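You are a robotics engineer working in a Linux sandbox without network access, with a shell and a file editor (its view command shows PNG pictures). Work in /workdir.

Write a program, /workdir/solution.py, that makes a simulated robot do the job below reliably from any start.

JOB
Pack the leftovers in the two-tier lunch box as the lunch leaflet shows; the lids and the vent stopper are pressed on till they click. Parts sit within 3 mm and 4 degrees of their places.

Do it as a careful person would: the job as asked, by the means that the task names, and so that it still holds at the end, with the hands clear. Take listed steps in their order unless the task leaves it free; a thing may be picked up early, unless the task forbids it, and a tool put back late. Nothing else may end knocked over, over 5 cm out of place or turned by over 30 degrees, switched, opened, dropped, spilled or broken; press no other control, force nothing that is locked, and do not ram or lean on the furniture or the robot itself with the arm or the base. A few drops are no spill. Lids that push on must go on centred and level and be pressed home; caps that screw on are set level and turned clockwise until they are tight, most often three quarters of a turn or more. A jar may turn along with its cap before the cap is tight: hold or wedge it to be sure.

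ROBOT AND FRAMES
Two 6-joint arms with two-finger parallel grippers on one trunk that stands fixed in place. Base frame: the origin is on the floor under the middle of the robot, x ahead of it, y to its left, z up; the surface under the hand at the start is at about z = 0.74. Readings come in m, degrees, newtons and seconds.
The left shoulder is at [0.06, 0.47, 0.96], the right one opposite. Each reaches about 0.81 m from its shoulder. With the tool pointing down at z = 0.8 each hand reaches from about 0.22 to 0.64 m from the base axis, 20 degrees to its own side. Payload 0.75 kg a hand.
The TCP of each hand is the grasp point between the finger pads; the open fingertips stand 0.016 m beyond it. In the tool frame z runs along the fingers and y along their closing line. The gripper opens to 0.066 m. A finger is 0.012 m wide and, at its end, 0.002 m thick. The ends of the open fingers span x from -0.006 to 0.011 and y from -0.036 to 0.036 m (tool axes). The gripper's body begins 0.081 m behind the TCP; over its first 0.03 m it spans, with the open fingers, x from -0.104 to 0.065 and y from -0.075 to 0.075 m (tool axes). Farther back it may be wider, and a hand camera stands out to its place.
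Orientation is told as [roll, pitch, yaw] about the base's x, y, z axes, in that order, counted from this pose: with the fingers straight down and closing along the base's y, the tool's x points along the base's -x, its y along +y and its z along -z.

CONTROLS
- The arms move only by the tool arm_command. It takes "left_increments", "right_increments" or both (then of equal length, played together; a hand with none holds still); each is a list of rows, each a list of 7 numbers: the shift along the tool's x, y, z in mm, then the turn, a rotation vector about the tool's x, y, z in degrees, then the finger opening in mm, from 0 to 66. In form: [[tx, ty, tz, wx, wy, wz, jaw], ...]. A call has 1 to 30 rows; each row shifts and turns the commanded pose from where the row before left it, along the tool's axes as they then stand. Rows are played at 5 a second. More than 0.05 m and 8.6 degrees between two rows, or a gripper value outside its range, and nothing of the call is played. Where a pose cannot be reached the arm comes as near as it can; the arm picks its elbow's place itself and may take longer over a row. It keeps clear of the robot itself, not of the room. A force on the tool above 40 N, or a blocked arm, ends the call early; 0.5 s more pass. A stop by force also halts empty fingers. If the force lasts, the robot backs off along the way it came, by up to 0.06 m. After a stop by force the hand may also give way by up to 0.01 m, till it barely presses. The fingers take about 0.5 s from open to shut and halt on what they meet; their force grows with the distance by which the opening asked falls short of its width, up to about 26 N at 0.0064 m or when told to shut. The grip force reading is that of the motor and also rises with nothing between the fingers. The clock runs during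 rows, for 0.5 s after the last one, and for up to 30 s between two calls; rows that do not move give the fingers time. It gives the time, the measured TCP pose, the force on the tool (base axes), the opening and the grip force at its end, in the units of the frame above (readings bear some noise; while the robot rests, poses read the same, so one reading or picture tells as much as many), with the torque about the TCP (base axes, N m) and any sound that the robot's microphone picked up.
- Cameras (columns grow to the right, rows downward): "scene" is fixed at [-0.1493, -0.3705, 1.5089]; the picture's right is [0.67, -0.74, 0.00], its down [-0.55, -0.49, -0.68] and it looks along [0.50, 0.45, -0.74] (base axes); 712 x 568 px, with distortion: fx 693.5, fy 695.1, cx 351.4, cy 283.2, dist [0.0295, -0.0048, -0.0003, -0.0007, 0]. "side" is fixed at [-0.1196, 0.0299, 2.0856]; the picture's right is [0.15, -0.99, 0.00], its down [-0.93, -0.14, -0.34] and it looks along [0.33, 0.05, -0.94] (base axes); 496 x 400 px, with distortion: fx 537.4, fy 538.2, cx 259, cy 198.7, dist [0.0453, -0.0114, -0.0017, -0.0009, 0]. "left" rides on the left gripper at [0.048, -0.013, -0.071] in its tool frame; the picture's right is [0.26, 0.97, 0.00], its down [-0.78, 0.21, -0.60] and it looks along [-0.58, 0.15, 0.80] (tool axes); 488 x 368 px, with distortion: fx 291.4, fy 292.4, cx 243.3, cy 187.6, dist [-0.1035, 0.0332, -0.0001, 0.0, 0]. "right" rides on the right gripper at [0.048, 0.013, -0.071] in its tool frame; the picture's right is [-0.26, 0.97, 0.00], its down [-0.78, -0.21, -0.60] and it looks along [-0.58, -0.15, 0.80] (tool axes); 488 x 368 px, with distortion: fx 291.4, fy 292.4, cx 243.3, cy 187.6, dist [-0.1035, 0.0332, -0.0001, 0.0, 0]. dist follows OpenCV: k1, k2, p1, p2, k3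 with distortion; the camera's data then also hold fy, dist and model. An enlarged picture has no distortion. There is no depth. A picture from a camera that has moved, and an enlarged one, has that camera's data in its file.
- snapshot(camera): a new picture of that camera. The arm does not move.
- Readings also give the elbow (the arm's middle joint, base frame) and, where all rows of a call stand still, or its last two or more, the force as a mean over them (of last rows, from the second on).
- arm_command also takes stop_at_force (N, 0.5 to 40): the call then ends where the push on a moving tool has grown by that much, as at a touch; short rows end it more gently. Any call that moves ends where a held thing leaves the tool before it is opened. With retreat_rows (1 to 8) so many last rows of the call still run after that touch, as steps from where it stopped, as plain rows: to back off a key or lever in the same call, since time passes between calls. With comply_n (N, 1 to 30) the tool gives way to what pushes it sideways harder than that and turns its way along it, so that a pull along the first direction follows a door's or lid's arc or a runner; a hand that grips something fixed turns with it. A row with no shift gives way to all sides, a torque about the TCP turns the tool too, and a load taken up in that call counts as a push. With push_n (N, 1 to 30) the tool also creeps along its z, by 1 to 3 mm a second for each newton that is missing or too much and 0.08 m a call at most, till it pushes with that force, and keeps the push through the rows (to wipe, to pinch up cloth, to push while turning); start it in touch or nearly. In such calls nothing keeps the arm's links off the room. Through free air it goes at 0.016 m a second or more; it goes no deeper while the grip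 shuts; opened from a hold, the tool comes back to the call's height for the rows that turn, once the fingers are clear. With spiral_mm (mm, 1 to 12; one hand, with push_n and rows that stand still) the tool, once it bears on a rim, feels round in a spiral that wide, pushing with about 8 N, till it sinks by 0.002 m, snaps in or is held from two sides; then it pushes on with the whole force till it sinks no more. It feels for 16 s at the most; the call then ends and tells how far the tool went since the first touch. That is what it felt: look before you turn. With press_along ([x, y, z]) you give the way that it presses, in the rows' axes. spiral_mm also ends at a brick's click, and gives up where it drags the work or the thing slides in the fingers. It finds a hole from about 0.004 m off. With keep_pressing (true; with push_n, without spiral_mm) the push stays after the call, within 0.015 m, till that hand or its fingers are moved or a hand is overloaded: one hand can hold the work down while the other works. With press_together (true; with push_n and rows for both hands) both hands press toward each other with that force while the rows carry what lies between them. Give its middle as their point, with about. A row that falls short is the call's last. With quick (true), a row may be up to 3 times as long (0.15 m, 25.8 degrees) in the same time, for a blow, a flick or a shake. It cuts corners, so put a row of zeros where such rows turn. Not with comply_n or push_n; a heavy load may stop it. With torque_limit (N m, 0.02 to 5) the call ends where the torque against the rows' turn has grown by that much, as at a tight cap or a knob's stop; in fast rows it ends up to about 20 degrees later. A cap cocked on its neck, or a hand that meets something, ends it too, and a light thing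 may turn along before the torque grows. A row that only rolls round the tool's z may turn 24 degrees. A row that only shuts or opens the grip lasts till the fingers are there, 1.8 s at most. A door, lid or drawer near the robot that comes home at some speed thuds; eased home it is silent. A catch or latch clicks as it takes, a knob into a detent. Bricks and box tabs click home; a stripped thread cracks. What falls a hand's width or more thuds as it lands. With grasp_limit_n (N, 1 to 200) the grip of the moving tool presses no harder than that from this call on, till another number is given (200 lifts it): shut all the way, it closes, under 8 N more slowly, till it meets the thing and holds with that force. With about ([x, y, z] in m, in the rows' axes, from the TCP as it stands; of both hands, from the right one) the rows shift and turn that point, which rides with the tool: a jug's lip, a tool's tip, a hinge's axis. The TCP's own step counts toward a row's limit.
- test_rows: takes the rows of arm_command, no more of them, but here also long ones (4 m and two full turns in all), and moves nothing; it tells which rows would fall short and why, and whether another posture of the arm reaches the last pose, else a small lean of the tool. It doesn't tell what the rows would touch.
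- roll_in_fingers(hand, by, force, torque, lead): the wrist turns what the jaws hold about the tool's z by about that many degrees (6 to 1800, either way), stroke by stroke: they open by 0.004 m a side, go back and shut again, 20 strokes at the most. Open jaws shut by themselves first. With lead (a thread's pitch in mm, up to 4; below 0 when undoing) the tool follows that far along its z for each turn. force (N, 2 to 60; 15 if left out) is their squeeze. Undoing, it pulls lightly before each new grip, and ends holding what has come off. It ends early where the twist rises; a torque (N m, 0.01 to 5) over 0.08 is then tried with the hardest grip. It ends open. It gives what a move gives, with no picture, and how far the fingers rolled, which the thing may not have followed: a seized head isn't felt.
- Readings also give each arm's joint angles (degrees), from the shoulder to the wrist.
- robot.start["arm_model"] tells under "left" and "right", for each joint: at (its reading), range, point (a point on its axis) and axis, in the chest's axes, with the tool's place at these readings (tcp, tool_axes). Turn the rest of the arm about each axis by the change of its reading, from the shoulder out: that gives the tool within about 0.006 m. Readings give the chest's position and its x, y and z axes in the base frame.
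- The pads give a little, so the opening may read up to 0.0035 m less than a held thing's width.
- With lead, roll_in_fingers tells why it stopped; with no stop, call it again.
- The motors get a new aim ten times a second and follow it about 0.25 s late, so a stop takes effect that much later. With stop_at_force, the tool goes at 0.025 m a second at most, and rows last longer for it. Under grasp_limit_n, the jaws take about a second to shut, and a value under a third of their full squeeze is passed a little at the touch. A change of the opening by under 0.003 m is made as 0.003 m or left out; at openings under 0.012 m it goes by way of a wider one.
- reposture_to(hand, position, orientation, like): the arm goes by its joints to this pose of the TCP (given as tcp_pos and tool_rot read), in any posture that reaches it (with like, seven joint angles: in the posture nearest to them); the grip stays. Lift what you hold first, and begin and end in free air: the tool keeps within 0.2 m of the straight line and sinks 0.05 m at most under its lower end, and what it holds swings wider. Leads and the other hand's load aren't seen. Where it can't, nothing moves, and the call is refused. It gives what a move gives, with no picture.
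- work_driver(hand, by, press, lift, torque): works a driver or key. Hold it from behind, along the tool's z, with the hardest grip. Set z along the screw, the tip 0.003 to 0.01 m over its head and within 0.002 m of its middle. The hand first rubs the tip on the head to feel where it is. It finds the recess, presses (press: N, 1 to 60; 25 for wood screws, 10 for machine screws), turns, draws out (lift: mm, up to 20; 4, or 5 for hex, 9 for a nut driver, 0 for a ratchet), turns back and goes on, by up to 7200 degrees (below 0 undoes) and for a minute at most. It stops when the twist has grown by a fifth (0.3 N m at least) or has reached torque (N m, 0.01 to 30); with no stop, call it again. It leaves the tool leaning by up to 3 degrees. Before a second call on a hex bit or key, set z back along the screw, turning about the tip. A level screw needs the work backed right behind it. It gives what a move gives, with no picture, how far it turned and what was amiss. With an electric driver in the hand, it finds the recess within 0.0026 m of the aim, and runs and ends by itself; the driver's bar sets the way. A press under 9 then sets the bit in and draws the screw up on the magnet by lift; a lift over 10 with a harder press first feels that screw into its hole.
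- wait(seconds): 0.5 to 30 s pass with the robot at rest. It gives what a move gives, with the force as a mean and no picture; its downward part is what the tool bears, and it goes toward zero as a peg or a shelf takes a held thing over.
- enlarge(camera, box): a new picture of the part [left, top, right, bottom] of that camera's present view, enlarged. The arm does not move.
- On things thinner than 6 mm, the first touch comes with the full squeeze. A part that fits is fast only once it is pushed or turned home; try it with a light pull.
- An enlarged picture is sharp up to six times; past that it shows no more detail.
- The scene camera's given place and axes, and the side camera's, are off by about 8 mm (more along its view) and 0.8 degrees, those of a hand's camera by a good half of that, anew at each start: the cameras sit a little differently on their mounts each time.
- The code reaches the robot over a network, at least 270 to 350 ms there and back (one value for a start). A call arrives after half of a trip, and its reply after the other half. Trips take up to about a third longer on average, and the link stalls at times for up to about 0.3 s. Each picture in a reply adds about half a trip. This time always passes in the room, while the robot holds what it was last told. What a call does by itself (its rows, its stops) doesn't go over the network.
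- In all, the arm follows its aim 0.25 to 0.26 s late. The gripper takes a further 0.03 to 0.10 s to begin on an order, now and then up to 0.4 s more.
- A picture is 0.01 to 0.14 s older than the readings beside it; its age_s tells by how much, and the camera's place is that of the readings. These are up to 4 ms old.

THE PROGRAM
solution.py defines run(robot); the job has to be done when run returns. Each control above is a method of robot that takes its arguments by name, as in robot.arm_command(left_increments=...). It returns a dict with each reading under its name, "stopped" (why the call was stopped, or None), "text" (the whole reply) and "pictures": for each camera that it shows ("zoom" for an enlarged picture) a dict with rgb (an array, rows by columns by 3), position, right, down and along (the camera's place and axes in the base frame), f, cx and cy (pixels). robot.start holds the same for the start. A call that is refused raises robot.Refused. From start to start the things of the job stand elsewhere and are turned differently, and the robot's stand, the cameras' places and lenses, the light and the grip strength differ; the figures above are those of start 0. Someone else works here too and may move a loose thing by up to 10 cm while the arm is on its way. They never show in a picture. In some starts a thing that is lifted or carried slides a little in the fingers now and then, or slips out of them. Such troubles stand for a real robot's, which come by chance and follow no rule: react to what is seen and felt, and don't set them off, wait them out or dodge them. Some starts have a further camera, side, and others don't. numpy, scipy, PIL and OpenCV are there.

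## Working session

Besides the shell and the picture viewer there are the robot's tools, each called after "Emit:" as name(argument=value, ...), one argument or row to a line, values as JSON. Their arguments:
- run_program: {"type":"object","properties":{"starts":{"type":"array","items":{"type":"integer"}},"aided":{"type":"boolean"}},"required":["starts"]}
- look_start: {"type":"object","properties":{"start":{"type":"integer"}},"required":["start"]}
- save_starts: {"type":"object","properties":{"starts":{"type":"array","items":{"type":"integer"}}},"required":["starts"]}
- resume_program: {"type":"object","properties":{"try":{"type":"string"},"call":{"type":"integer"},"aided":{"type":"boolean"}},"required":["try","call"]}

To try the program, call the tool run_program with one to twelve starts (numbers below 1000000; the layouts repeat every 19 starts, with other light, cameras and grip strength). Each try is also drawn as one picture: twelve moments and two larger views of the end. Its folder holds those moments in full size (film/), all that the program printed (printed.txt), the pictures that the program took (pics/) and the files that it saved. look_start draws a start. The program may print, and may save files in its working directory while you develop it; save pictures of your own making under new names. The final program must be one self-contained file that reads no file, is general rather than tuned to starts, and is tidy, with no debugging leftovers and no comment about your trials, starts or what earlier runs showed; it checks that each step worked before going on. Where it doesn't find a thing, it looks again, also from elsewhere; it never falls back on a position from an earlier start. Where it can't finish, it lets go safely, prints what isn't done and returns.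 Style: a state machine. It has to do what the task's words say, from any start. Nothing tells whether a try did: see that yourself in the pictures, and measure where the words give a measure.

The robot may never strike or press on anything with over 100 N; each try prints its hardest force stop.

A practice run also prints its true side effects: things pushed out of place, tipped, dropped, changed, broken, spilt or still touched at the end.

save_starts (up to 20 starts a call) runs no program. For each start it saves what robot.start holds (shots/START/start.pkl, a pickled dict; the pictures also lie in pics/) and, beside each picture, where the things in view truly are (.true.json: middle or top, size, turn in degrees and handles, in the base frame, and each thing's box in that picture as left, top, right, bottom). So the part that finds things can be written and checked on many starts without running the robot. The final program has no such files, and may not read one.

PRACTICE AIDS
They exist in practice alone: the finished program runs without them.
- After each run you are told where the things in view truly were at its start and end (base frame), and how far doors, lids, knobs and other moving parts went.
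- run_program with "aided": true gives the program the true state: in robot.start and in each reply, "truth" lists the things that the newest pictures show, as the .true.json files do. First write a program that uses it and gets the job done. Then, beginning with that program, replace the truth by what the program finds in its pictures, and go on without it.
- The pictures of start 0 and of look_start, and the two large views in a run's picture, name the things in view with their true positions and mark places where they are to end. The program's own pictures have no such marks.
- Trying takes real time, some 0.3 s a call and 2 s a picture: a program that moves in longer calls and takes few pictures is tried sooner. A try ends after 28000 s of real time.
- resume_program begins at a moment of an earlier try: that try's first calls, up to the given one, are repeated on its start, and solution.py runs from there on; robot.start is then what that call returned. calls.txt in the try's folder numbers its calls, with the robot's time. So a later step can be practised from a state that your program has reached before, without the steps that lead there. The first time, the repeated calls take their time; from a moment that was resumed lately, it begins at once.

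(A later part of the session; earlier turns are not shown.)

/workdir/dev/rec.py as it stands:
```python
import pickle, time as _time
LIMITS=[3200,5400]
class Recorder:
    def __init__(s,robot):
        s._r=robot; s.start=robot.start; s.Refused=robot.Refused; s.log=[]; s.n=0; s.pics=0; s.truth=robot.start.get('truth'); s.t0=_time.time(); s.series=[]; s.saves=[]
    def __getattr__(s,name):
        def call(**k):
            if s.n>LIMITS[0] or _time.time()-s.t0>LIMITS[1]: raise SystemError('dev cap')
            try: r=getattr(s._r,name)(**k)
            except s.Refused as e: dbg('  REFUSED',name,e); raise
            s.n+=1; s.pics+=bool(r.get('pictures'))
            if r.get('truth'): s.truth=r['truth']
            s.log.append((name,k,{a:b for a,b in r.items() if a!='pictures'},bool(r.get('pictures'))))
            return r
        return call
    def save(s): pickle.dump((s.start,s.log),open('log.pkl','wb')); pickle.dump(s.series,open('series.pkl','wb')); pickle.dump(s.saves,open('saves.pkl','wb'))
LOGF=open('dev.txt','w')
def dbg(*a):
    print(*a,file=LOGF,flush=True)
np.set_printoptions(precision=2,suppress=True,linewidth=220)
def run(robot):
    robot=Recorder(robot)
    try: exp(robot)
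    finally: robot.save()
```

```bash
cd /workdir && ls && ls runs | tail -40 && cat build.sh && wc -l src/*
```

```text
__pycache__
build.sh
dev
pics
runs
shots
solution.py
src
src_ctx10a
src_ctx11a
src_ctx12a
src_ctx13a
src_ctx13b
src_ctx5
src_ctx6
src_ctx7
src_ctx8
src_ctx9
start0
w
028_start1009
029_start1003
029_start1007
029_start1009
029_start5
030_start1003
030_start1006
030_start1007
030_start1009
030_start20
030_start21
030_start22
030_start28
030_start5
031_start1010
031_start1011
031_start1012
031_start1013
031_start1014
031_start1015
031_start1016
031_start1017
031_start1018
031_start1019
033_start1010
033_start1011
033_start1012
033_start1014
033_start1016
033_start1018
033_start1019
033_start1020
033_start1021
033_start1022
033_start1023
033_start1024
034_start1011
034_start1014
034_start1018
034_start1019
#!/bin/bash
cd /workdir; cat src/*.py > w/lib.py
if [ -n "$1" ]; then cat w/lib.py dev/rec.py "$@" > solution.py; else cp w/lib.py solution.py; fi
python3 -m py_compile solution.py
    97 src/10_geometry.py
   290 src/20_arm.py
   219 src/30_shapes.py
   391 src/40_vision.py
    63 src/50_survey.py
   149 src/55_scene.py
   289 src/60_planning.py
    93 src/70_eyes.py
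   536 src/80_job.py
  2127 total
```

```bash
cd /workdir && for d in runs/033_*; do echo $d; ls $d | head; wc -l $d/dev.txt 2>/dev/null; done 2>&1 | head -80
```

```text
runs/033_start1010
dev.txt
ov
pics
printed.txt
solution.py
1 runs/033_start1010/dev.txt
runs/033_start1011
dev.txt
ov
pics
printed.txt
solution.py
1 runs/033_start1011/dev.txt
runs/033_start1012
dev.txt
ov
pics
printed.txt
solution.py
1 runs/033_start1012/dev.txt
runs/033_start1014
dev.txt
ov
pics
printed.txt
solution.py
1 runs/033_start1014/dev.txt
runs/033_start1016
dev.txt
ov
pics
printed.txt
solution.py
1 runs/033_start1016/dev.txt
runs/033_start1018
dev.txt
ov
pics
printed.txt
solution.py
1 runs/033_start1018/dev.txt
runs/033_start1019
dev.txt
ov
pics
printed.txt
solution.py
1 runs/033_start1019/dev.txt
runs/033_start1020
dev.txt
ov
pics
printed.txt
solution.py
1 runs/033_start1020/dev.txt
runs/033_start1021
dev.txt
ov
pics
printed.txt
solution.py
1 runs/033_start1021/dev.txt
runs/033_start1022
dev.txt
ov
pics
printed.txt
solution.py
1 runs/033_start1022/dev.txt
runs/033_start1023
dev.txt
ov
pics
printed.txt
solution.py
1 runs/033_start1023/dev.txt
runs/033_start1024
dev.txt
ov
```

```bash
cd /workdir && cat src/80_job.py
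```

```text
# ---------------------------------------------------------------- the job

class Step:
    """One part of the leaflet: a kind of thing and its place in mm, on the box's topmost tier or on its lid.

    The long side of the box runs along x, and row 1 is the one farther from the robot. A part that sits on
    another follows it by the share snug. Where the fingers have no room, they let it go from the height fall.
    """

    def __init__(self, kind, x, row, z, yaw=0, on=None, snug=0.0, fall=0):
        self.kind, self.x, self.row, self.z, self.yaw = kind, x * MM, row, z * MM, yaw * DEG
        self.on, self.snug, self.fall = on, snug, fall * MM


ROWS, ROW_OFFSET = (1, -1), 31 * MM
STEPS = [
    Step(DIVIDER, 0, 0, 4, 90),
    *(Step(CHICKEN, -51, row, 4) for row in ROWS),
    *(Step(SPINACH, -51, row, 26, on=CHICKEN, snug=0.5) for row in ROWS),
    *(Step(RICE, 51, row, 4) for row in ROWS),
    Step(UPPER_TIER, 0, 0, 48),
    Step(DIVIDER, 0, 0, 10, 90),
    *(Step(POT, -51, row, 10) for row in ROWS),
    *(step for row in ROWS for step in (Step(POT_LID, -51, row, 29, on=POT, snug=1.0),
                                        Step(SEALED_POT, -51, row, 10))),
    *(Step(CUP, 51, row, 10) for row in ROWS),
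    *(Step(PLUM, 51, row, 14, on=CUP, snug=0.5, fall=10) for row in ROWS),
    Step(BOX_LID, 0, 0, 45),
    Step(STOPPER, 0, 0, 29),
]
# How far off, in mm and degrees, a part is left: when it is set, when it is hard to get at, and when a seat holds it.
EXACT, FAIR, SEATED = (1.15, 2.5), (1.9, 3.2), (3.0, 2.7)

# Tool poses from which the table is surveyed: x, y, z, yaw and pitch.
OUTLOOKS = {
    "right": [(0.38, -0.26, 1.06, 0, 20), (0.33, -0.12, 1.06, 0, 15), (0.30, -0.04, 0.98, 90, 10),
              (0.30, -0.08, 0.92, 30, 5), (0.38, -0.08, 0.97, -90, 10), (0.46, -0.20, 1.02, -165, 15),
              (0.46, -0.20, 0.96, -10, 5)],
    "left": [(0.33, 0.08, 1.04, -60, 15), (0.30, 0.03, 0.97, -90, 10), (0.34, 0.04, 0.92, -60, 0),
             (0.34, 0.20, 1.06, 0, 15), (0.45, 0.20, 1.02, -165, 15), (0.38, 0.42, 1.06, 0, 20),
             (0.38, 0.26, 0.97, 90, 10), (0.42, 0.52, 0.96, -60, 10)],
}
PATIENCE = 10  # setbacks that one step may have
AWKWARD = 7.0  # the cost of a leg from which on it is not worth a slight correction
HARDEST_PUSH = 33.0
SHORT_LIFT, LAST_GAP, IN_THE_CUP = 4 * MM, 1.2 * MM, 7 * MM


class Job:
    """The state machine. Each state is a method that returns the next state."""

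    def __init__(self, robot):
        self.robot, self.scene = robot, Scene()
        self.arms = [Arm(robot, "right"), Arm(robot, "left")]
        self.planner, self.eyes = Planner(self.scene, self.arms), Eyes(robot, self.scene)
        self.todo, self.doubtful, self.taken_up = list(STEPS), [], []
        self.placed = {}  # the step of each thing that is done
        self.box, self.far_row = None, 1  # the topmost tier or lid, and the side of its far row
        self.arm, self.thing, self.leg = self.arms[0], None, None
        self.previewed = self.origin = self.last_seen = None
        self.setbacks = self.corrections = self.relays = self.jams = 0

    def run(self):
        state = self.survey
        while state:
            try:
                state = state()
            except (Interrupted, OutOfReach, self.robot.Refused, ValueError, cv2.error) as trouble:
                self.arm = getattr(trouble, "arm", self.arm)
                state = self.setback(self.recover)

    def setback(self, remedy):
        """Counts a setback. When patience is at an end, only what puts the load down is still tried."""
        self.setbacks += 1
        self.planner.whim = 0.5 * (self.setbacks - 1)
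        if self.setbacks > PATIENCE + 5:
            return self.report
        if self.setbacks > PATIENCE + 3 and self.arm.load:
            return self.let_go
        if self.setbacks > PATIENCE and remedy != self.recover:
            return self.put_back if self.arm.load else self.finish
        return remedy

    # -- places

    @property
    def step(self):
        return self.todo[0]

    @property
    def clicked(self):
        return any(arm.clicked for arm in self.arms)

    def contents(self):
        """The loose things in the open tier."""
        return [thing for thing in self.scene.in_the_open() if thing.packed and thing.kind in LOOSE]

    def nominal_goal(self, step):
        proud = step.kind.press.proud if step.kind.press and not self.clicked else 0.0
        return self.box.pose @ flat_pose(step.x, step.row * self.far_row * ROW_OFFSET, step.z + proud, step.yaw)

    def base(self, step):
        """The packed thing that a step's part sits on, or None."""
        return min((thing for thing in self.scene.packed() if thing.kind is step.on),
                   key=lambda thing: norm((thing.pose - self.nominal_goal(step))[:2, 3]), default=None)

    def goal(self, step=None):
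        step = step or self.step
        goal, base = self.nominal_goal(step), self.base(step)
        return shifted(goal, step.snug * (base.pose - goal)[:3, 3] * (1, 1, 0)) if base else goal

    def destination(self):
        """Where the thing of the present leg is to be let go."""
        if not self.leg.last:
            return self.leg.place
        return self.goal() @ pose(self.leg.offset) @ self.leg.place

    def over_destination(self):
        return self.planner.hover(self.destination() @ inverse(self.arm.held), self.arm.gap, self.arm.load_points)

    def in_place(self, thing, shift, yaw):
        """Whether a thing stands upright within so many mm and degrees of its goal."""
        off, period = inverse(self.goal(self.placed.get(thing))) @ thing.pose, thing.kind.period
        turned = abs(wrap(yaw_of(off), period)) if period else 0.0
        return norm(off[:2, 3]) < shift * MM and turned < yaw * DEG and tilt_of(off) < 20 * DEG and not thing.upturned

    # -- moves

    def travel(self, arm, target):
        self.planner.make_way(arm)
        self.arm = arm
        arm.follow(self.planner.way(arm, target))

    def close_in(self, arm, target, thing):
        """Looks from afar, then from the pose that target gives; tells whether a thing is where it should be."""
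        self.travel(arm, self.planner.afar(target(), arm.load_points))
        self.eyes.look()
        if thing and self.eyes.misses(thing):
            return False
        arm.move(target())
        self.eyes.look()
        return not (thing and self.eyes.misses(thing))

    def lower(self, tool, entry):
        """Brings the tool down by stages from the height entry over a pose; tells whether the way was free."""
        arm, entry = self.arm, max(entry, 3 * MM)
        arm.move(raised(tool, entry), step=10 * MM)
        arm.settle(raised(tool, entry), 0.5 * MM, height_weight=0.35)
        for height in np.linspace(entry, 0, int(entry / (11 * MM)) + 2)[1:]:
            for _ in range(2):  # friction alone may hold the arm back once
                arm.move(raised(tool, height), step=6 * MM)
                if (arm.tool - tool)[2, 3] < height + 3.2 * MM:
                    break
            else:
                return False
        return True

    def withdraw(self):
        """Takes the fingers away from what they touched, up to where they can open wide."""
        with suppress(OutOfReach):
            self.arm.move(self.planner.stand_off(self.arm.tool), step=9 * MM)
        self.arm.fingers(WIDE_OPEN, 1, grasp_limit_n=FIRM)

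    def tour(self, arm, shift=(0, 0)):
        """Views of the table from all outlooks of an arm, shifted sideways, and their pictures."""
        self.arm, views, pictures = arm, [], []
        arm.error = arm.surveyed
        for outlook in OUTLOOKS[arm.side]:
            with suppress(OutOfReach):
                arm.move(shifted(tool_pose(*outlook), (*shift, 0)), step=45 * MM)
                pictures.append(self.eyes.picture(arm))
                views.append(View(arm, pictures[-1], self.scene.things))
        arm.move(parking(arm), step=45 * MM)
        return views, pictures

    def look_round(self, kind, middle, levels):
        """Looks at a place from three sides; returns the clearest unknown thing of a kind near it, or None."""
        vantages = list(self.planner.vantages(np.r_[middle[:2], max(levels)], 0.24 + kind.size[0] / 2))
        if not vantages:
            return None
        self.eyes.begin(vantages[0][0], {})
        for arm, tool in vantages:
            self.travel(arm, tool)
            self.eyes.look()
        finds = [find for level in levels
                 for find in self.scene.locate(kind, self.eyes.views, np.r_[middle[:2], level], 0.16, 8)]
        quality, thing = max(finds, key=lambda find: find[0], default=(0.0, None))
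        return thing if quality > 0.55 else None

    def forget(self, thing):
        """Gives up the known place of a thing."""
        if thing in self.scene.things:
            self.scene.things.remove(thing)
        self.scene.missing.append(thing.kind)
        self.last_seen = thing.middle

    def lose(self, thing):
        self.forget(thing)
        return self.setback(self.search)

    # -- states: finding

    def survey(self):
        """Calibrates both arms and finds the things."""
        for self.arm in self.arms:
            self.arm.reposture(raised(parking(self.arm), 0.1))
        views = []
        for arm in self.arms:
            own, pictures = self.tour(arm)
            arm.balance = white_balance(pictures)
            calibrate_mount(arm, pictures)
            views += own
        for view in views:
            view.hide_fingers()
        rough_calibration(views)
        self.scene.take_stock(views, DISTINCT, 0.3)
        self.scene.register(views, (20, 12, 8, 4))
        self.scene.take_stock(views, INVENTORY)
        self.scene.register(views, (5, 3, 3))
        for arm in self.arms:
            arm.surveyed = arm.error
        return self.sweep if self.scene.missing else self.choose

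    def sweep(self):
        """Looks over the whole table again, from other places, for what is missing."""
        angle, views = 2.4 * self.setbacks, []
        for arm in self.arms:
            self.travel(arm, parking(arm))
            views += self.tour(arm, (0.02 * np.cos(angle) - 0.02, 0.04 * np.sin(angle)))[0]
        for view in views:
            view.hide_fingers()
        self.scene.take_stock(views, self.scene.missing)
        return self.choose

    def search(self):
        """Looks round the place where the present step's thing was last."""
        levels = [TABLE_MIDDLE[2]]
        if norm((self.last_seen - self.box.middle)[:2]) < 0.16:
            levels.append(self.goal()[2, 3])
        thing = self.look_round(self.step.kind, self.last_seen, levels)
        if thing:
            self.scene.add_find(thing)
            if not self.scene.borne(thing):
                self.scene.set_on_ground(thing)
                fit(thing, self.eyes.views, leeway(4, 0, 5), (8, 4, 3))
            self.thing, thing.inspected = thing, True
            thing.elusive = self.setbacks > 0 and norm((thing.middle - self.last_seen)[:2]) < 5 * MM
        return self.choose

    def find_box(self):
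        """Looks round the place where the box was."""
        box = self.box
        with self.scene.without(self.scene.packed()):
            found = self.look_round(box.kind, box.middle, [box.pose[2, 3]])
        if found is None:
            return self.setback(self.find_box)
        yaw = yaw_of(box.pose) + wrap(yaw_of(found.pose) - yaw_of(box.pose), np.pi)
        self.scene.move_packed(flat_pose(*found.pose[:2, 3], box.pose[2, 3], yaw) @ inverse(box.pose))
        return self.choose

    def claim_box(self):
        """Takes the lower tier as the box, with the chicken's end toward the nearer shoulder."""
        if LOWER_TIER in self.scene.missing:
            return self.setback(self.sweep)
        self.box = self.scene.all_of(LOWER_TIER)[0]
        self.box.packed = True
        nearest = min((arm.shoulder - self.box.middle for arm in self.arms), key=norm)
        if self.box.pose[:3, 0] @ nearest > 0:
            self.box.pose = self.box.pose @ flat_pose(0, 0, 0, np.pi)
        self.far_row = -np.sign(self.box.pose[:3, 1] @ nearest)
        return self.choose

    # -- states: packing

    def choose(self):
        if not self.todo or self.setbacks > PATIENCE:
            return self.finish
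        if self.box is None:
            return self.claim_box
        kind = self.step.kind
        if kind in self.scene.missing:
            return self.setback(self.sweep if self.last_seen is None or self.setbacks % 3 == 2 else self.search)
        if self.thing not in self.scene.things:
            self.thing = min((thing for thing in self.scene.all_of(kind) if not thing.packed),
                             key=lambda thing: self.planner.trouble(thing, self.goal()))
        if kind is STOPPER and not self.thing.inspected:  # from afar it looks the same standing and lying
            self.forget(self.thing)
            return self.search
        if self.in_place(self.thing, 6, 10):
            self.thing.packed = True
            return self.press if kind.press and not self.clicked else self.check
        return self.plan

    def plan(self):
        thing, before = self.thing, self.leg
        fall = 0.0 if self.in_place(thing, 9, 20) else self.step.fall
        goal = raised(self.goal(), fall)
        fair = self.corrections > 0 and self.in_place(thing, *FAIR)
        leg = self.leg = self.planner.plan(thing, goal, bold=not fair)
        self.jams = 0
        if fair and (leg is None or leg.cost > AWKWARD):
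            return self.tick_off
        if leg is None:
            return self.lose(thing)
        if not leg.last:
            self.relays += 1
            return self.approach if self.relays < 3 else self.setback(self.approach)
        way = difference(thing.pose @ leg.twin, leg.place)
        leg.short = thing.packed and thing.kind in LOOSE and norm(way[:3]) < 9 * MM and norm(way[3:]) < 20 * DEG
        leg.place, leg.offset = inverse(goal) @ leg.place, fall * UP
        line = leg.closing_line
        if leg.short and before and before.last and before.arm is leg.arm and before.closing_line @ line > 0.8:
            miss = (inverse(goal) @ thing.pose)[:3, 3]  # the same grip tends to miss to the same side
            leg.offset = np.clip((before.offset - 0.6 * miss) @ line, -2.5 * MM, 2.5 * MM) * line
        return self.approach if leg.short else self.preview

    def preview(self):
        """Looks at the goal with the empty hand, in the posture in which the thing will be brought."""
        arm, grip, base = self.leg.arm, self.leg.grip, self.base(self.step)
        bulk = apply(inverse(grip), self.thing.kind.bulk)
        self.eyes.begin(arm, {thing: leeway(1.5, 0.3, 1) for thing in (self.thing, base) if thing})
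        if not self.close_in(arm, lambda: self.planner.hover(self.destination() @ grip, WIDE_OPEN, bulk), self.box):
            return self.setback(self.find_box)
        self.previewed = arm.error, self.box.pose
        return self.approach

    def approach(self):
        leg, thing = self.leg, self.thing
        self.eyes.begin(leg.arm, {} if leg.short else {thing: leeway(4, 0.7, 5)})
        found = self.close_in(leg.arm, lambda: self.planner.stand_off(thing.pose @ leg.twin @ leg.grip),
                              None if thing.elusive else thing)
        if not found:
            return self.lose(thing)
        if thing.kind is STOPPER and tilt_of(thing.pose) < 30 * DEG and self.eyes.sees_stem(thing) != thing.upturned:
            thing.pose = thing.pose @ TURNED_OVER
            if not self.scene.borne(thing):
                self.scene.set_on_ground(thing)
            return self.setback(self.plan)
        return self.grasp

    def grasp(self):
        arm, thing, hold = self.arm, self.thing, self.thing.kind.hold
        self.origin = thing.pose @ self.leg.twin
        tool = raised(self.origin @ self.leg.grip, 0.0 if thing.packed else -hold.sink)
        arm.fingers(self.leg.opening, 1)
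        arm.move(backed(tool, 22 * MM), step=15 * MM)
        arm.settle(backed(tool, 22 * MM), 1.2 * MM, 3)
        arm.move(tool, step=8 * MM)
        if arm.settle(tool, 0.9 * MM, 4, 0.9) > 4.5 * MM:
            self.withdraw()
            return self.lose(thing)
        self.scene.things.remove(thing)
        arm.load, arm.held = thing, inverse(self.leg.grip)
        thing.packed = thing.elusive = False
        arm.fingers(0.0, 2, grasp_limit_n=hold.squeeze)
        if (arm.tool - tool)[2, 3] > 1.8 * MM + hold.sink:  # the hand has crept up, so that the grip is shallow
            arm.fingers(self.leg.opening)
            arm.settle(tool, 0.9 * MM, 4, 0.9)
            arm.fingers(0.0)
        if arm.holding:  # the fingers centre it along their closing line only
            arm.held = shifted(arm.held, (inverse(arm.tool) @ self.origin - arm.held)[:3, 3] * (1, 0, 1))
            arm.move(raised(arm.tool, SHORT_LIFT) if self.leg.short
                     else self.planner.hover(arm.tool, hold.width, arm.load_points), step=12 * MM)
        if not arm.holding:
            return self.dropped
        return self.set_down if self.leg.short else self.carry

    def carry(self):
        arm, error = self.arm, None
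        if self.leg.last:
            error, box_pose = self.previewed
            self.scene.move_packed(box_pose @ inverse(self.box.pose))
        self.eyes.begin(arm, {}, error)
        watched = self.box if self.leg.last and self.step.kind not in COVERS else None
        found = self.close_in(arm, self.over_destination, watched)
        if not arm.holding:
            return self.dropped
        return self.set_down if found else self.setback(self.put_back)

    def set_down(self):
        tool = raised(self.destination() @ inverse(self.arm.held), LAST_GAP)
        free = self.lower(tool, 0.0 if self.leg.short else (self.over_destination() - tool)[2, 3] - 9 * MM)
        if free and self.leg.last and self.thing.kind in LOOSE:
            self.arm.settle(tool, 0.35 * MM, 7, 0.3)
        if free or self.leg.short or not self.leg.last:
            return self.release
        self.arm.move(self.over_destination(), step=10 * MM)
        self.jams += 1
        return self.carry if self.jams < 3 else self.setback(self.put_back)

    def release(self):
        arm, thing = self.arm, self.thing
        thing.pose, thing.packed = self.goal() if self.leg.last else self.leg.place, self.leg.last
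        for rider in self.scene.packed():
            above = (rider.pose - self.origin)[:3, 3]
            if norm(above[:2]) < IN_THE_CUP and 0 < above[2] < thing.kind.size[2] + 2 * MM:
                rider.pose = shifted(rider.pose, (thing.pose - self.origin)[:3, 3])
        self.scene.things.append(thing)
        arm.load = None
        arm.fingers(max(release_opening(thing.kind.hold), arm.gap + RELEASE), 2)
        self.withdraw()
        return self.choose

    def press(self):
        """Presses a lid or the stopper harder and harder till it clicks."""
        thing, press = self.thing, self.thing.kind.press
        arm, grip = self.planner.touch(thing)
        self.eyes.begin(arm, {thing: leeway(3, 1, 2)})
        if not self.close_in(arm, lambda: self.planner.stand_off(thing.pose @ grip), thing):
            return self.lose(thing)
        if not self.in_place(thing, 5, 4):
            return self.setback(self.plan)
        tool = thing.pose @ grip
        arm.fingers(press.gap, 1)
        seated = self.lower(raised(tool, LAST_GAP / 2), 10 * MM)
        for force in range(8, 48, 4) if seated else ():
            clicked = self.clicked
            arm.push(arm.joints_for(raised(tool, (arm.tool - tool)[2, 3]), arm.q), [force - 2, force, force])
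            if clicked or arm.force[2] > HARDEST_PUSH:
                arm.push(arm.q, [force * 2 / 3, force / 3, 0])
                break
        self.withdraw()
        if not self.clicked:
            return self.setback(self.press if seated and self.setbacks % 2 == 0 else self.plan)
        thing.pose = raised(thing.pose, (self.goal() - thing.pose)[2, 3])
        return self.tick_off if thing.kind is POT_LID else self.check

    def check(self):
        """Measures from above where the part has come to sit, and has it set again if it is off."""
        thing, kind = self.thing, self.thing.kind
        for arm, tool in self.planner.vantages(self.box.pose[:3, 3] + 30 * MM * UP, 0.29):
            self.eyes.begin(arm, {**dict.fromkeys(self.contents(), leeway(2, 0.3, 2)), thing: leeway(4, 0.3, 5)})
            self.travel(arm, tool)
            self.eyes.look()
            self.eyes.look(ROUND_SIGHT)
            if kind not in COVERS and self.eyes.misses(self.box):
                return self.setback(self.find_box)
            if not self.eyes.misses(thing):
                break
        else:
            return self.lose(thing)
        limits = SEATED if kind not in LOOSE else FAIR if kind is POT else EXACT  # a pot is set again once it is closed
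        if self.in_place(thing, *np.add(limits, 0.2 * max(0, self.corrections - 1))):
            return self.tick_off
        self.corrections += 1
        if self.corrections < 7 and not self.clicked:
            return self.plan
        if not self.clicked:
            self.doubtful.append(kind)
        return self.tick_off

    def tick_off(self):
        thing, base, scene = self.thing, self.base(self.step), self.scene
        thing.pose = raised(thing.pose, (self.goal() - thing.pose)[2, 3])
        if thing.kind is DIVIDER:
            thing.pose = self.goal()
        elif thing.kind is POT_LID:
            scene.things[:] = [other for other in scene.things if other not in (thing, base)]
            scene.things.append(Thing(SEALED_POT, raised(thing.pose, (base.pose - thing.pose)[2, 3])))
        elif thing.kind in COVERS:
            scene.things[:] = [other for other in scene.things
                               if other is thing or other.kind.floor or not other.packed]
            yaw = yaw_of(self.box.pose) + wrap(yaw_of(thing.pose) - yaw_of(self.box.pose), np.pi)
            self.box, thing.pose = thing, flat_pose(*thing.pose[:3, 3], yaw)
        self.placed[thing] = self.todo.pop(0)
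        self.thing = self.leg = self.last_seen = None
        self.setbacks = self.corrections = self.relays = self.planner.whim = 0
        for arm in self.arms:
            arm.clicked = False
        return self.choose if thing.kind is POT_LID else self.audit

    def audit(self):
        """Takes up again the step of a part that the last check shows to be shifted or gone."""
        for thing in self.contents():
            step = self.placed.get(thing)
            if step is None or self.taken_up.count(step) >= 3 or thing.kind is POT:
                continue  # an open pot may glare; it is judged once its lid is on
            gone = self.eyes.misses(thing)
            if gone or not self.in_place(thing, *FAIR):
                self.todo.insert(0, self.placed.pop(thing))
                self.taken_up.append(step)
                self.thing = thing
                return self.lose(thing) if gone else self.plan
        return self.choose

    # -- states: trouble and the end

    def recover(self):
        """Frees the arm after a move that was cut short."""
        arm = self.arm
        arm.regain(25 * MM if arm.tool[2, 3] < TABLE_Z + 0.22 else 0.0)
        if arm.load:
            return self.put_back if arm.holding else self.dropped
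        self.withdraw()
        return self.choose if self.scene.all_of(*INVENTORY) else self.survey

    def dropped(self):
        arm, thing = self.arm, self.thing
        thing.pose, arm.load = arm.tool @ arm.held, None
        arm.fingers(self.leg.opening, 1)
        self.withdraw()
        return self.lose(thing)

    def put_back(self):
        self.leg.place, self.leg.last, self.leg.short = self.origin, False, False
        return self.carry

    def let_go(self):
        """Lowers the load straight down till it rests on something, and opens the hand."""
        arm = self.arm
        arm.command, height = arm.read, apply(arm.tool, arm.load_points)[:, 2].min() - TABLE_Z
        with suppress(Interrupted):
            arm.play([raised(arm.read, -depth) for depth in np.arange(0, height, 4 * MM)], stop_at_force=8)
        arm.command, arm.load = arm.read, None
        arm.fingers(min(WIDE_OPEN, arm.gap + 10 * MM))
        arm.regain(80 * MM)
        return self.finish

    def finish(self):
        for arm in self.arms:
            self.travel(arm, parking(arm))
        return self.report

    def report(self):
        if self.todo:
            print("Not done:", ", ".join(step.kind.name for step in self.todo))
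        if self.doubtful:
            print("Perhaps out of place:", ", ".join(kind.name for kind in self.doubtful))
        if not self.todo and not self.doubtful:
            print("The lunch box is packed.")


def run(robot):
    Job(robot).run()
```

```bash
cd /workdir && cat src/55_scene.py src/70_eyes.py; cat dev/j.py dev/a1.py
```

```text
# ---------------------------------------------------------------- the scene

INVENTORY = {POT_LID: 2, PLUM: 2, SPINACH: 2, CUP: 2, CHICKEN: 2, LOWER_TIER: 1, BOX_LID: 1, UPPER_TIER: 1, POT: 2,
             RICE: 2, DIVIDER: 2, STOPPER: 1, TRAY: 1, MAT: 1, LEAFLET: 1}
DISTINCT = (POT_LID, PLUM, SPINACH, CUP, CHICKEN, LOWER_TIER, BOX_LID)
NEAR_EDGE = 0.15
LOOSE = (CHICKEN, SPINACH, RICE, POT, SEALED_POT, CUP, PLUM)  # things that no seat holds in place


class Scene:
    """What stands on the table, as far as it has been seen."""

    def __init__(self):
        self.things = [Thing(DECK, np.eye(4))]
        self.missing = [kind for kind, count in INVENTORY.items() for _ in range(count)]
        self.margins = {LEAFLET: 6 * MM}  # by how much things count as larger than they are

    def all_of(self, *kinds):
        return [thing for thing in self.things if thing.kind in kinds]

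    def packed(self):
        return [thing for thing in self.things if thing.packed]

    def in_the_open(self):
        """The things that no tier or lid covers."""
        level = max((thing.pose[2, 3] for thing in self.packed() if thing.kind in COVERS), default=0.0)
        return [thing for thing in self.things if not thing.packed or thing.pose[2, 3] >= level]

    def add_find(self, thing):
        self.missing.remove(thing.kind)
        self.things.append(thing)

    def move_packed(self, change):
        for thing in self.packed():
            thing.pose = change @ thing.pose

    @contextmanager
    def without(self, things):
        self.things[:] = [thing for thing in self.things if thing not in things]
        try:
            yield
        finally:
            self.things.extend(things)

    @contextmanager
    def yielding(self, depth):
        """Lets the fingers wedge loose things aside by some depth."""
        margins, self.margins = self.margins, {**self.margins, **dict.fromkeys(LOOSE, -depth)}
        try:
            yield
        finally:
            self.margins = margins

    def under(self, point, own=None):
        """The topmost tray or tier that has a point over its floor, or None."""
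        basins = [thing for thing in self.things if thing.kind.floor and thing is not own
                  and np.all(np.abs(apply(inverse(thing.pose), point)[:2]) < thing.kind.size[:2] / 2)
                  and thing.pose[2, 3] < point[2]]
        return max(basins, key=lambda thing: thing.pose[2, 3], default=None)

    def ground(self, point, own=None):
        basin = self.under(point, own)
        if basin is None:
            return TABLE_Z
        return basin.kind.floor + (TABLE_Z if basin.kind in FIXTURES else basin.pose[2, 3])

    def set_on_ground(self, thing):
        ground = TABLE_Z if thing.kind in FIXTURES else self.ground(thing.middle, thing)
        thing.pose = raised(thing.pose, ground - thing.points[:, 2].min())

    def borne(self, thing):
        """Whether another thing lies between a thing's middle and the ground."""
        foot = np.r_[thing.middle[:2], self.ground(thing.middle, thing)]
        return self.clearance(np.linspace(foot, thing.middle, 30), [thing]).min() < 0

    def clearance(self, points, ignore=(), limit=12 * MM):
        """Distance from each point to the nearest thing, up to limit."""
        flat = points.reshape(-1, 3)
        room = np.minimum(flat[:, 2] - TABLE_Z + FLOOR_SLACK, limit)
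        columns = flat.T.copy()
        for thing in [thing for thing in self.things if thing not in ignore]:
            corners, margin = thing.points, self.margins.get(thing.kind, 0.0)
            low, high = corners.min(0) - limit - margin, corners.max(0) + limit + margin
            around = np.flatnonzero(np.all((columns > low[:, None]) & (columns < high[:, None]), 0))
            local = apply(inverse(thing.pose), flat[around])
            for least, most, offsets in thing.kind.solids if len(around) else ():
                near = np.all((local > least - limit - margin) & (local < most + limit + margin), 1)
                distances = (local[near] @ DIRECTIONS.T - offsets).max(1) - margin
                room[around[near]] = np.minimum(room[around[near]], distances)
        return room.reshape(points.shape[:-1])

    def free(self, outlines, own):
        """Which outlines, lying just over the ground, keep well away from the things and from the rims."""
        if not len(outlines):
            return np.zeros(0, bool)
        from_things = self.clearance(outlines + 20 * MM * UP, [own, *self.all_of(TRAY, MAT)], 22 * MM)
        from_small = self.clearance(outlines + 3 * MM * UP, [own, *self.all_of(TRAY, MAT)], 10 * MM)
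        from_rims = self.clearance(outlines - MM * UP, [own], 7 * MM)
        return (from_things.min(1) > 21 * MM) & (from_small.min(1) > 9 * MM) & (from_rims.min(1) > 5 * MM)

    def taken(self, thing):
        """Whether a find is only a part of something that is known already."""
        for other in self.things:
            if other.kind.colour == thing.kind.colour:
                local = apply(inverse(other.pose), thing.middle)
                if np.all(np.abs(local[:2]) < other.kind.size[:2] / 2 + 3 * MM) and abs(local[2]) < 60 * MM:
                    return True
        return False

    def locate(self, kind, views, middle=TABLE_MIDDLE, radius=TABLE_RADIUS, depth=2):
        """Things of a kind that the views show near middle, and that are not known otherwise; the surest first."""
        finds = []
        for rest in kind.rests:
            lying = tilt_of(rest) > 1
            turns = 8 if lying and not kind.period else 2 if kind.period == 2 * np.pi else 1
            wide = int(np.clip(kind.size[0] / (10 * MM), 8, 24))
            covers = self.all_of(*{MAT: (BOX_LID, UPPER_TIER, DIVIDER), LEAFLET: (TRAY, MAT)}.get(kind, ()))
            for where in patches(views, kind, rest, middle, radius, covers, float(kind is MAT))[:6]:
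                if where[0, 3] < NEAR_EDGE or self.taken(Thing(kind, where)):
                    continue
                trials = []
                for yaw in np.arange(turns) * 2 * np.pi / turns:
                    centre = apply(where, kind.middle)
                    thing = Thing(kind, pose(centre, turn(UP * yaw)) @ shifted(where, -centre))
                    quality, seen = fit(thing, views, leeway(wide, depth, 15), (wide, wide // 2, 4, 3))
                    trials.append((quality * min(1.0, 0.5 + seen) * (0.9 if lying else 1.0), thing))
                finds.append(max(trials, key=lambda trial: trial[0]))
        return sorted(finds, key=lambda find: -find[0])

    def take_stock(self, views, kinds, least=0.5):
        """Adds the things of some kinds that are missing and that the views show."""
        for kind in [kind for kind in dict.fromkeys(kinds) if kind in self.missing]:
            for quality, thing in self.locate(kind, views):
                if quality > least and kind in self.missing and not self.taken(thing):
                    self.add_find(thing)
                    self.set_on_ground(thing)

    def register(self, views, reaches):
        """Adjusts the things and the calibration of the arms to all views together."""
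        things = [thing for thing in self.things if thing.kind is not DECK]
        for thing in things:
            self.set_on_ground(thing)
        beliefs = [Belief([thing], leeway(15, 0.5 if self.all_of(TRAY, MAT)[1:] else 2, 10)) for thing in things]
        for reach in reaches:
            sightings = [Sighting(view, thing, reach) for view in views for thing in things]
            sightings = [s for s in sightings if s.seen > 0.25 and len(s.points) > 0.4 * s.visible]
            adjust(sightings, beliefs, {view.arm for view in views}, max(1.0, reach / 3), 2)


# ---------------------------------------------------------------- looking from close by

WHOLE, ROUND_SIGHT = (0.0, 0.0, 1.0, 1.0), (0.25, 0.03, 0.75, 0.53)  # parts of a hand camera's picture
SWINGS = np.radians([0, 6, -6, 12, -12, 18, -18, 24, -24, 30, -30])


class Eyes:
    """Takes series of pictures with a hand camera, and keeps the scene and the arm's calibration true to them."""

    def __init__(self, robot, scene):
        self.robot, self.scene = robot, scene
        self.arm, self.views, self.beliefs = None, [], []

    def picture(self, arm, part=WHOLE):
        height, width = self.robot.start["pictures"][arm.side]["rgb"].shape[:2]
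        box = np.multiply(part, (width, height, width, height)).round().astype(int).tolist()
        return self.robot.enlarge(camera=arm.side, box=box)["pictures"]["zoom"]

    def begin(self, arm, doubts, error=None):
        """Starts a series in one posture of the arm, whose error may be known. Some things may be off by a doubt."""
        arm.error = arm.expected = arm.surveyed if error is None else error
        arm.spread = arm.LOCAL_SPREAD * (1.0 if error is None else 0.4)
        self.arm, self.views = arm, []
        packed = [thing for thing in self.scene.packed() if thing not in doubts]
        self.beliefs = [Belief([thing], doubts.get(thing, leeway(0.7, 0.3, 0.7)))
                        for thing in self.scene.things if thing not in packed and thing.kind not in FIXTURES]
        if packed:
            self.beliefs.append(Belief(packed, leeway(1.5, 0.1, 0.7)))

    def look(self, part=WHOLE):
        view = View(self.arm, self.picture(self.arm, part), self.scene.things)
        view.hide_fingers()
        if self.arm.load:
            self.fit_load(view)
        self.views.append(view)
        things = [thing for thing in self.scene.in_the_open() if thing.kind not in FIXTURES]
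        for reach in (14, 7, 4, 3):
            sightings = [Sighting(view, thing, reach) for view in self.views for thing in things]
            things = list(dict.fromkeys(s.thing for s in sightings if s.visible))
            clear = [s for s in sightings if s.visible > 8 and len(s.points) > 0.4 * s.visible]
            adjust(clear, self.beliefs, [self.arm], max(1.0, reach / 3), 2)

    def fit_load(self, view):
        """Finds how the thing in the fingers sits, and hides it in the view. A long thing may have swung round."""
        arm, thing = view.arm, view.arm.load
        tool, sway = arm.true_tool(view.q), thing.kind.hold.sway
        spread = np.r_[1.2 * MM, 0.4 * MM, 2.5 * MM, sway, sway, DEG if thing.kind.period else 0.0]
        pads, trials = tool @ pose(TIP / 2), []
        view.things = ()
        for swing in SWINGS:
            thing.pose = pads @ small_pose(np.r_[0, 0, 0, 0, swing, 0]) @ inverse(pads) @ tool @ arm.held
            quality, _ = fit(thing, [view], spread, (20, 10, 5, 4), pads)
            trials.append((quality - 0.15 * bool(swing), thing.pose))
            if not swing and (quality > 0.7 or arm.overhang < 15 * MM):
                break
        held = inverse(tool) @ max(trials, key=lambda trial: trial[0])[1]
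        slide = (held - arm.held)[0, 3]
        if thing.kind is BOX_LID and abs(slide) < 2.5 * MM:  # its ends are hardly in view
            held = shifted(held, (-0.8 * slide, 0, 0))
        arm.held, thing.pose, view.things = held, tool @ held, self.scene.things
        for body in thing.kind.bodies:
            local = apply(inverse(view.camera) @ thing.pose, body)
            view.cover(view.pixels(np.c_[local[:, :2], np.maximum(local[:, 2], 0.01)]), 3)

    def sees_stem(self, stopper):
        """Whether the newest view shows the stem on a standing stopper's upper face, where a shadow would be soft."""
        view, spots = self.views[-1], rings(*((radius, 0) for radius in range(1, 8)))
        pixels = view.project(apply(stopper.pose, HEAD) + HEAD_HEIGHT / 2 * UP + spots)
        shades = np.log(sample(view.light, pixels[None])[0].sum(1) + 0.003)
        smooth = np.polynomial.polynomial.polyvander2d(*spots[:, :2].T / spots.max(), (5, 5))
        return np.std(shades - smooth @ np.linalg.lstsq(smooth, shades, rcond=None)[0]) > 0.06

    def misses(self, thing):
        """Whether the newest view shows that a thing is not where it should be, or that it fits better close by.

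        The box is judged together with what is in it.
        """
        view, group = self.views[-1], [thing]
        if thing.packed and thing.kind in (LOWER_TIER, *COVERS):
            group = [member for member in self.scene.in_the_open() if member.packed]
        quality, seen = agreement([Sighting(view, member, 3) for member in group])
        if seen < 0.15 or quality < 0.45:
            return seen >= 0.15
        quality = max(quality, agreement([Sighting(view, thing, 3)])[0])
        if quality > 0.85:
            return False
        foot = np.r_[thing.middle[:2], thing.points[:, 2].min()]
        with self.scene.without(group):
            rivals = self.scene.locate(thing.kind, [view], foot, 60 * MM)
        return any(other > quality + 0.15 and norm((rival.middle - thing.middle)[:2]) > 6 * MM
                   for other, rival in rivals)
import os, traceback
os.makedirs('ov',exist_ok=True)
KN={'lower lunch box tier':LOWER_TIER,'upper lunch box tier':UPPER_TIER,'divider':DIVIDER,'leftover chicken piece':CHICKEN,'leftover spinach clump':SPINACH,'rice ball':RICE,'sauce pot':POT,'fluted cup':CUP,'small plum':PLUM}
KINDS={k.name:k for k in [*INVENTORY,DECK,SEALED_POT]}
def fmt(d): return '(%.1f %.1f %.1f|%.1f %.1f %.1f)'%(*(d[:3]*1e3),*(d[3:]/DEG))
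def overlay(v,things,name,scale=1.5):
    im=(v.rgb[:,:,::-1]**.8*255).astype(np.uint8).copy(); scale*=488/im.shape[1]
    im=cv2.resize(im,None,fx=scale,fy=scale,interpolation=cv2.INTER_CUBIC)
    for t in things:
        if t.kind in (DECK,LEAFLET): continue
        for p in outline(v,t,6/scale*1.5)[1]:
            if abs(p).max()<2000: cv2.circle(im,tuple(int(round(x)) for x in ((p+.5)*scale-.5)*8),7,(0,0,255) if t is not v.arm.load else (255,0,0),-1,cv2.LINE_AA,3)
    cv2.putText(im,name,(3,14),0,.5,(0,0,0),3); cv2.putText(im,name,(3,14),0,.5,(255,255,255),1)
    cv2.imwrite('ov/%s.jpg'%name.split()[0],im,[1,88])
def wrapm(cls,name,after,before=None):
    old=getattr(cls,name)
    def new(*a,**k):
        if before: before(*a,**k)
        r=old(*a,**k)
        if after: after(r,*a,**k)
        return r
    new.__name__=name
    setattr(cls,name,new)
J=[None]
def plain(t): return (t.kind.name,t.pose.copy(),t.packed,False,t.inspected)
def arm_data(a): return {k:np.copy(getattr(a,k)) for k in ('error','surveyed','expected','spread','trim','command','jaw','balance','mount','q','gap')}
def before_begin(eyes,arm,doubts,error=None):
    job=J[0]; T=eyes.scene.things
    job.robot.series.append(dict(state=job.state_name,step=len(STEPS)-len(job.todo),n=job.robot.n,side=arm.side,arm=arm_data(arm),things=[plain(t) for t in T],doubts={T.index(t):d for t,d in doubts.items() if t in T},error=error,
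        thing=T.index(job.thing) if job.thing in T else None,box=T.index(job.box) if job.box in T else None,far=job.far_row,load=arm.load and (arm.load.kind.name,arm.held.copy()),looks=[]))
wrapm(Eyes,'begin',None,before_begin)
def after_look(r,eyes,part=WHOLE):
    arm=eyes.arm; v=eyes.views[-1]; n=eyes.robot.n; job=J[0]
    job.robot.series[-1]['looks'].append(dict(n=n,pic=eyes.robot.pics,q=arm.q.copy(),gap=arm.gap,truth=eyes.robot.log[-1][2].get('truth')))
    overlay(v,eyes.scene.in_the_open()+([arm.load] if arm.load else []),'%04d %s %s'%(n,job.state_name,job.thing.kind.name if job.thing else ''))
    d=difference(arm.chain(v.q+arm.joint_error(arm.surveyed,v.load))[0],arm.true_tool(v.q))
    S=[Sighting(v,t,3) for t in eyes.scene.in_the_open() if t.kind not in FIXTURES]; S=[s for s in S if s.visible>10]
    mine=[s for s in S if s.thing is job.thing or s.thing is job.box or s.agreeing()<.5*s.visible]
    dbg('  look',n,'cal',fmt(d),'box',fmt(eyes.beliefs[-1].offset),' '.join('%s:%d/%d'%(s.thing.kind.name[:3],s.agreeing(),s.visible) for s in mine),'+%d'%(len(S)-len(mine)))
wrapm(Eyes,'look',after_look)
def rel(job,t=None):
    r=inverse(job.box.pose)@(t or job.thing).pose; return '%s yaw %.1f'%(np.round(r[:3,3]*1e3,1),wrap(yaw_of(r),np.pi/2)/DEG if (t or job.thing).kind.period else 0)
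LASTFIT=[(0,0)]
_fit=fit
def fit(*a,**k):
    r=_fit(*a,**k); LASTFIT[0]=r; return r
def after_load(r,eyes,view):
    a=view.arm; dbg('  load q%.2f seen%.2f'%LASTFIT[0],fmt(difference(inverse(J[0].leg.grip),a.held)),'gap %.1f'%(a.gap*1e3))
wrapm(Eyes,'fit_load',after_load)
wrapm(Eyes,'misses',lambda r,eyes,t: r and dbg('  MISSES',t.kind.name,'%.2f %.2f'%agreement([Sighting(eyes.views[-1],t,3)]),t.middle*1e3,[u['centre'] for u in eyes.robot.truth or [] if KN.get(u['name']) is t.kind]))
wrapm(Arm,'push',lambda r,arm,q,forces: dbg('  push',arm.robot.n,'%.0f'%forces[-1],fmt(difference(arm.true_tool(q),arm.tool)),'z %.1f'%(arm.tool[2,3]*1e3),'F',arm.force))
wrapm(Arm,'settle',lambda r,arm,target,*a,**k: dbg('  settle',arm.robot.n,fmt(difference(target,arm.tool)),'F',arm.force))
wrapm(Job,'lower',lambda r,job,tool,entry: dbg('  lower' if r else '  JAM',job.robot.n,'entry %.0f'%(entry*1e3),fmt(difference(tool,job.arm.tool)),'F',job.arm.force))
wrapm(Job,'setback',lambda r,job,remedy: dbg('  SETBACK',job.setbacks,job.state_name,job.todo and job.step.kind.name,'->',r.__name__,'call',job.robot.n))
def after_take(r,arm,reply):
    if reply.get('stopped'): dbg('  STOPPED',reply['stopped'])
    if reply.get('heard'): dbg('  HEARD',arm.robot.n,reply['heard'])
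wrapm(Arm,'take',after_take)
def truth_rel(job,t=None):
    tr=job.robot.truth or []; t=t or job.thing
    for b in tr:
        if KN.get(b['name']) in (LOWER_TIER,UPPER_TIER): job.true_box[KN[b['name']]]=b
    b=job.true_box.get(LOWER_TIER if job.box.kind is LOWER_TIER else UPPER_TIER); kind=POT if t.kind is SEALED_POT else t.kind
    c=[u for u in tr if KN.get(u['name']) is kind]
    if not b or not c: return ''
    u=min(c,key=lambda u:norm(np.array(u['centre'])-t.middle)); B=flat_pose(*b['centre'][:2],b['centre'][2]-.027,b['yaw']*DEG)
    if B[:3,0]@job.box.pose[:3,0]<0: B=B@flat_pose(0,0,0,np.pi)
    return 'TRUE %s yaw %.0f tilt %s'%(np.round(apply(inverse(B),[*u['centre'][:2],u['centre'][2]-kind.size[2]/2])*1e3,1),wrap(u['yaw']*DEG-yaw_of(B),np.pi/2)/DEG if kind.period else 0,u['tilt'])
def state_hook(name):
    old=getattr(Job,name)
    def new(job):
        job.state_name=name; c0=_time.process_time()
        if name=='choose':
            T=job.scene.things
            if job.box and not job.setbacks: job.robot.saves.append(dict(n=job.robot.n,step=len(STEPS)-len(job.todo),things=[plain(t) for t in T],missing=[k.name for k in job.scene.missing],arms=[arm_data(a) for a in job.arms],box=T.index(job.box),far=job.far_row))
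        elif name!='audit': dbg('>',name,job.step.kind.name if job.todo else '','call',job.robot.n,'t=%.0f'%(_time.time()-job.robot.t0))
        if name=='tick_off': dbg('  RESULT',job.thing.kind.name,rel(job),truth_rel(job),'corr',job.corrections,'setb',job.setbacks)
        try: nxt=old(job)
        except Exception as e: dbg('  EXC',type(e).__name__,e,[f.name for f in traceback.extract_tb(e.__traceback__) if f.name!='new']); raise
        if name=='audit' and nxt.__name__!='choose': dbg('  AUDIT',job.thing.kind.name,rel(job),truth_rel(job),nxt.__name__)
        if name=='survey': dbg('  missing',[k.name for k in job.scene.missing])
        if name=='plan' and job.leg: l=job.leg; tool=job.destination()@l.grip; dbg('  leg',l.arm.side,'last' if l.last else 'relay','cost %.1f'%l.cost,'pick',angles_of((job.thing.pose@l.twin@l.grip)[:3,:3]),'place',tool[:3,3]*1e3,angles_of(tool[:3,:3]),'open %.0f'%(l.opening*1e3),'cpu %.1f'%(_time.process_time()-c0))
        if name=='grasp': dbg('  gap %.1f'%(job.leg.arm.gap*1e3),job.leg.arm.load and fmt(difference(inverse(job.leg.grip),job.leg.arm.held)))
        if name=='check' and nxt.__name__!='tick_off': dbg('  OFF',job.thing.kind.name,rel(job),truth_rel(job))
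        if name=='check': dbg('  others',*('%s %s %s;'%(t.kind.name[:3],rel(job,t)[:-8],truth_rel(job,t)[5:-12]) for t in job.contents() if norm((inverse(job.box.pose)@t.pose)[:2,3])>.02 and norm(np.abs((inverse(job.box.pose)@t.pose)[:2,3])-(.051,.031))>.002))
        return nxt
    new.__name__=name; setattr(Job,name,new)
for _n in 'survey sweep search find_box claim_box choose plan preview approach grasp carry set_down release press check tick_off audit recover dropped put_back let_go finish report'.split():
    if hasattr(Job,_n): state_hook(_n)
def new_job(robot):
    job=J[0]=Job(robot); job.true_box={}; return job
def exp(robot):
    new_job(robot).run()
    raise SystemError('dev end')
```

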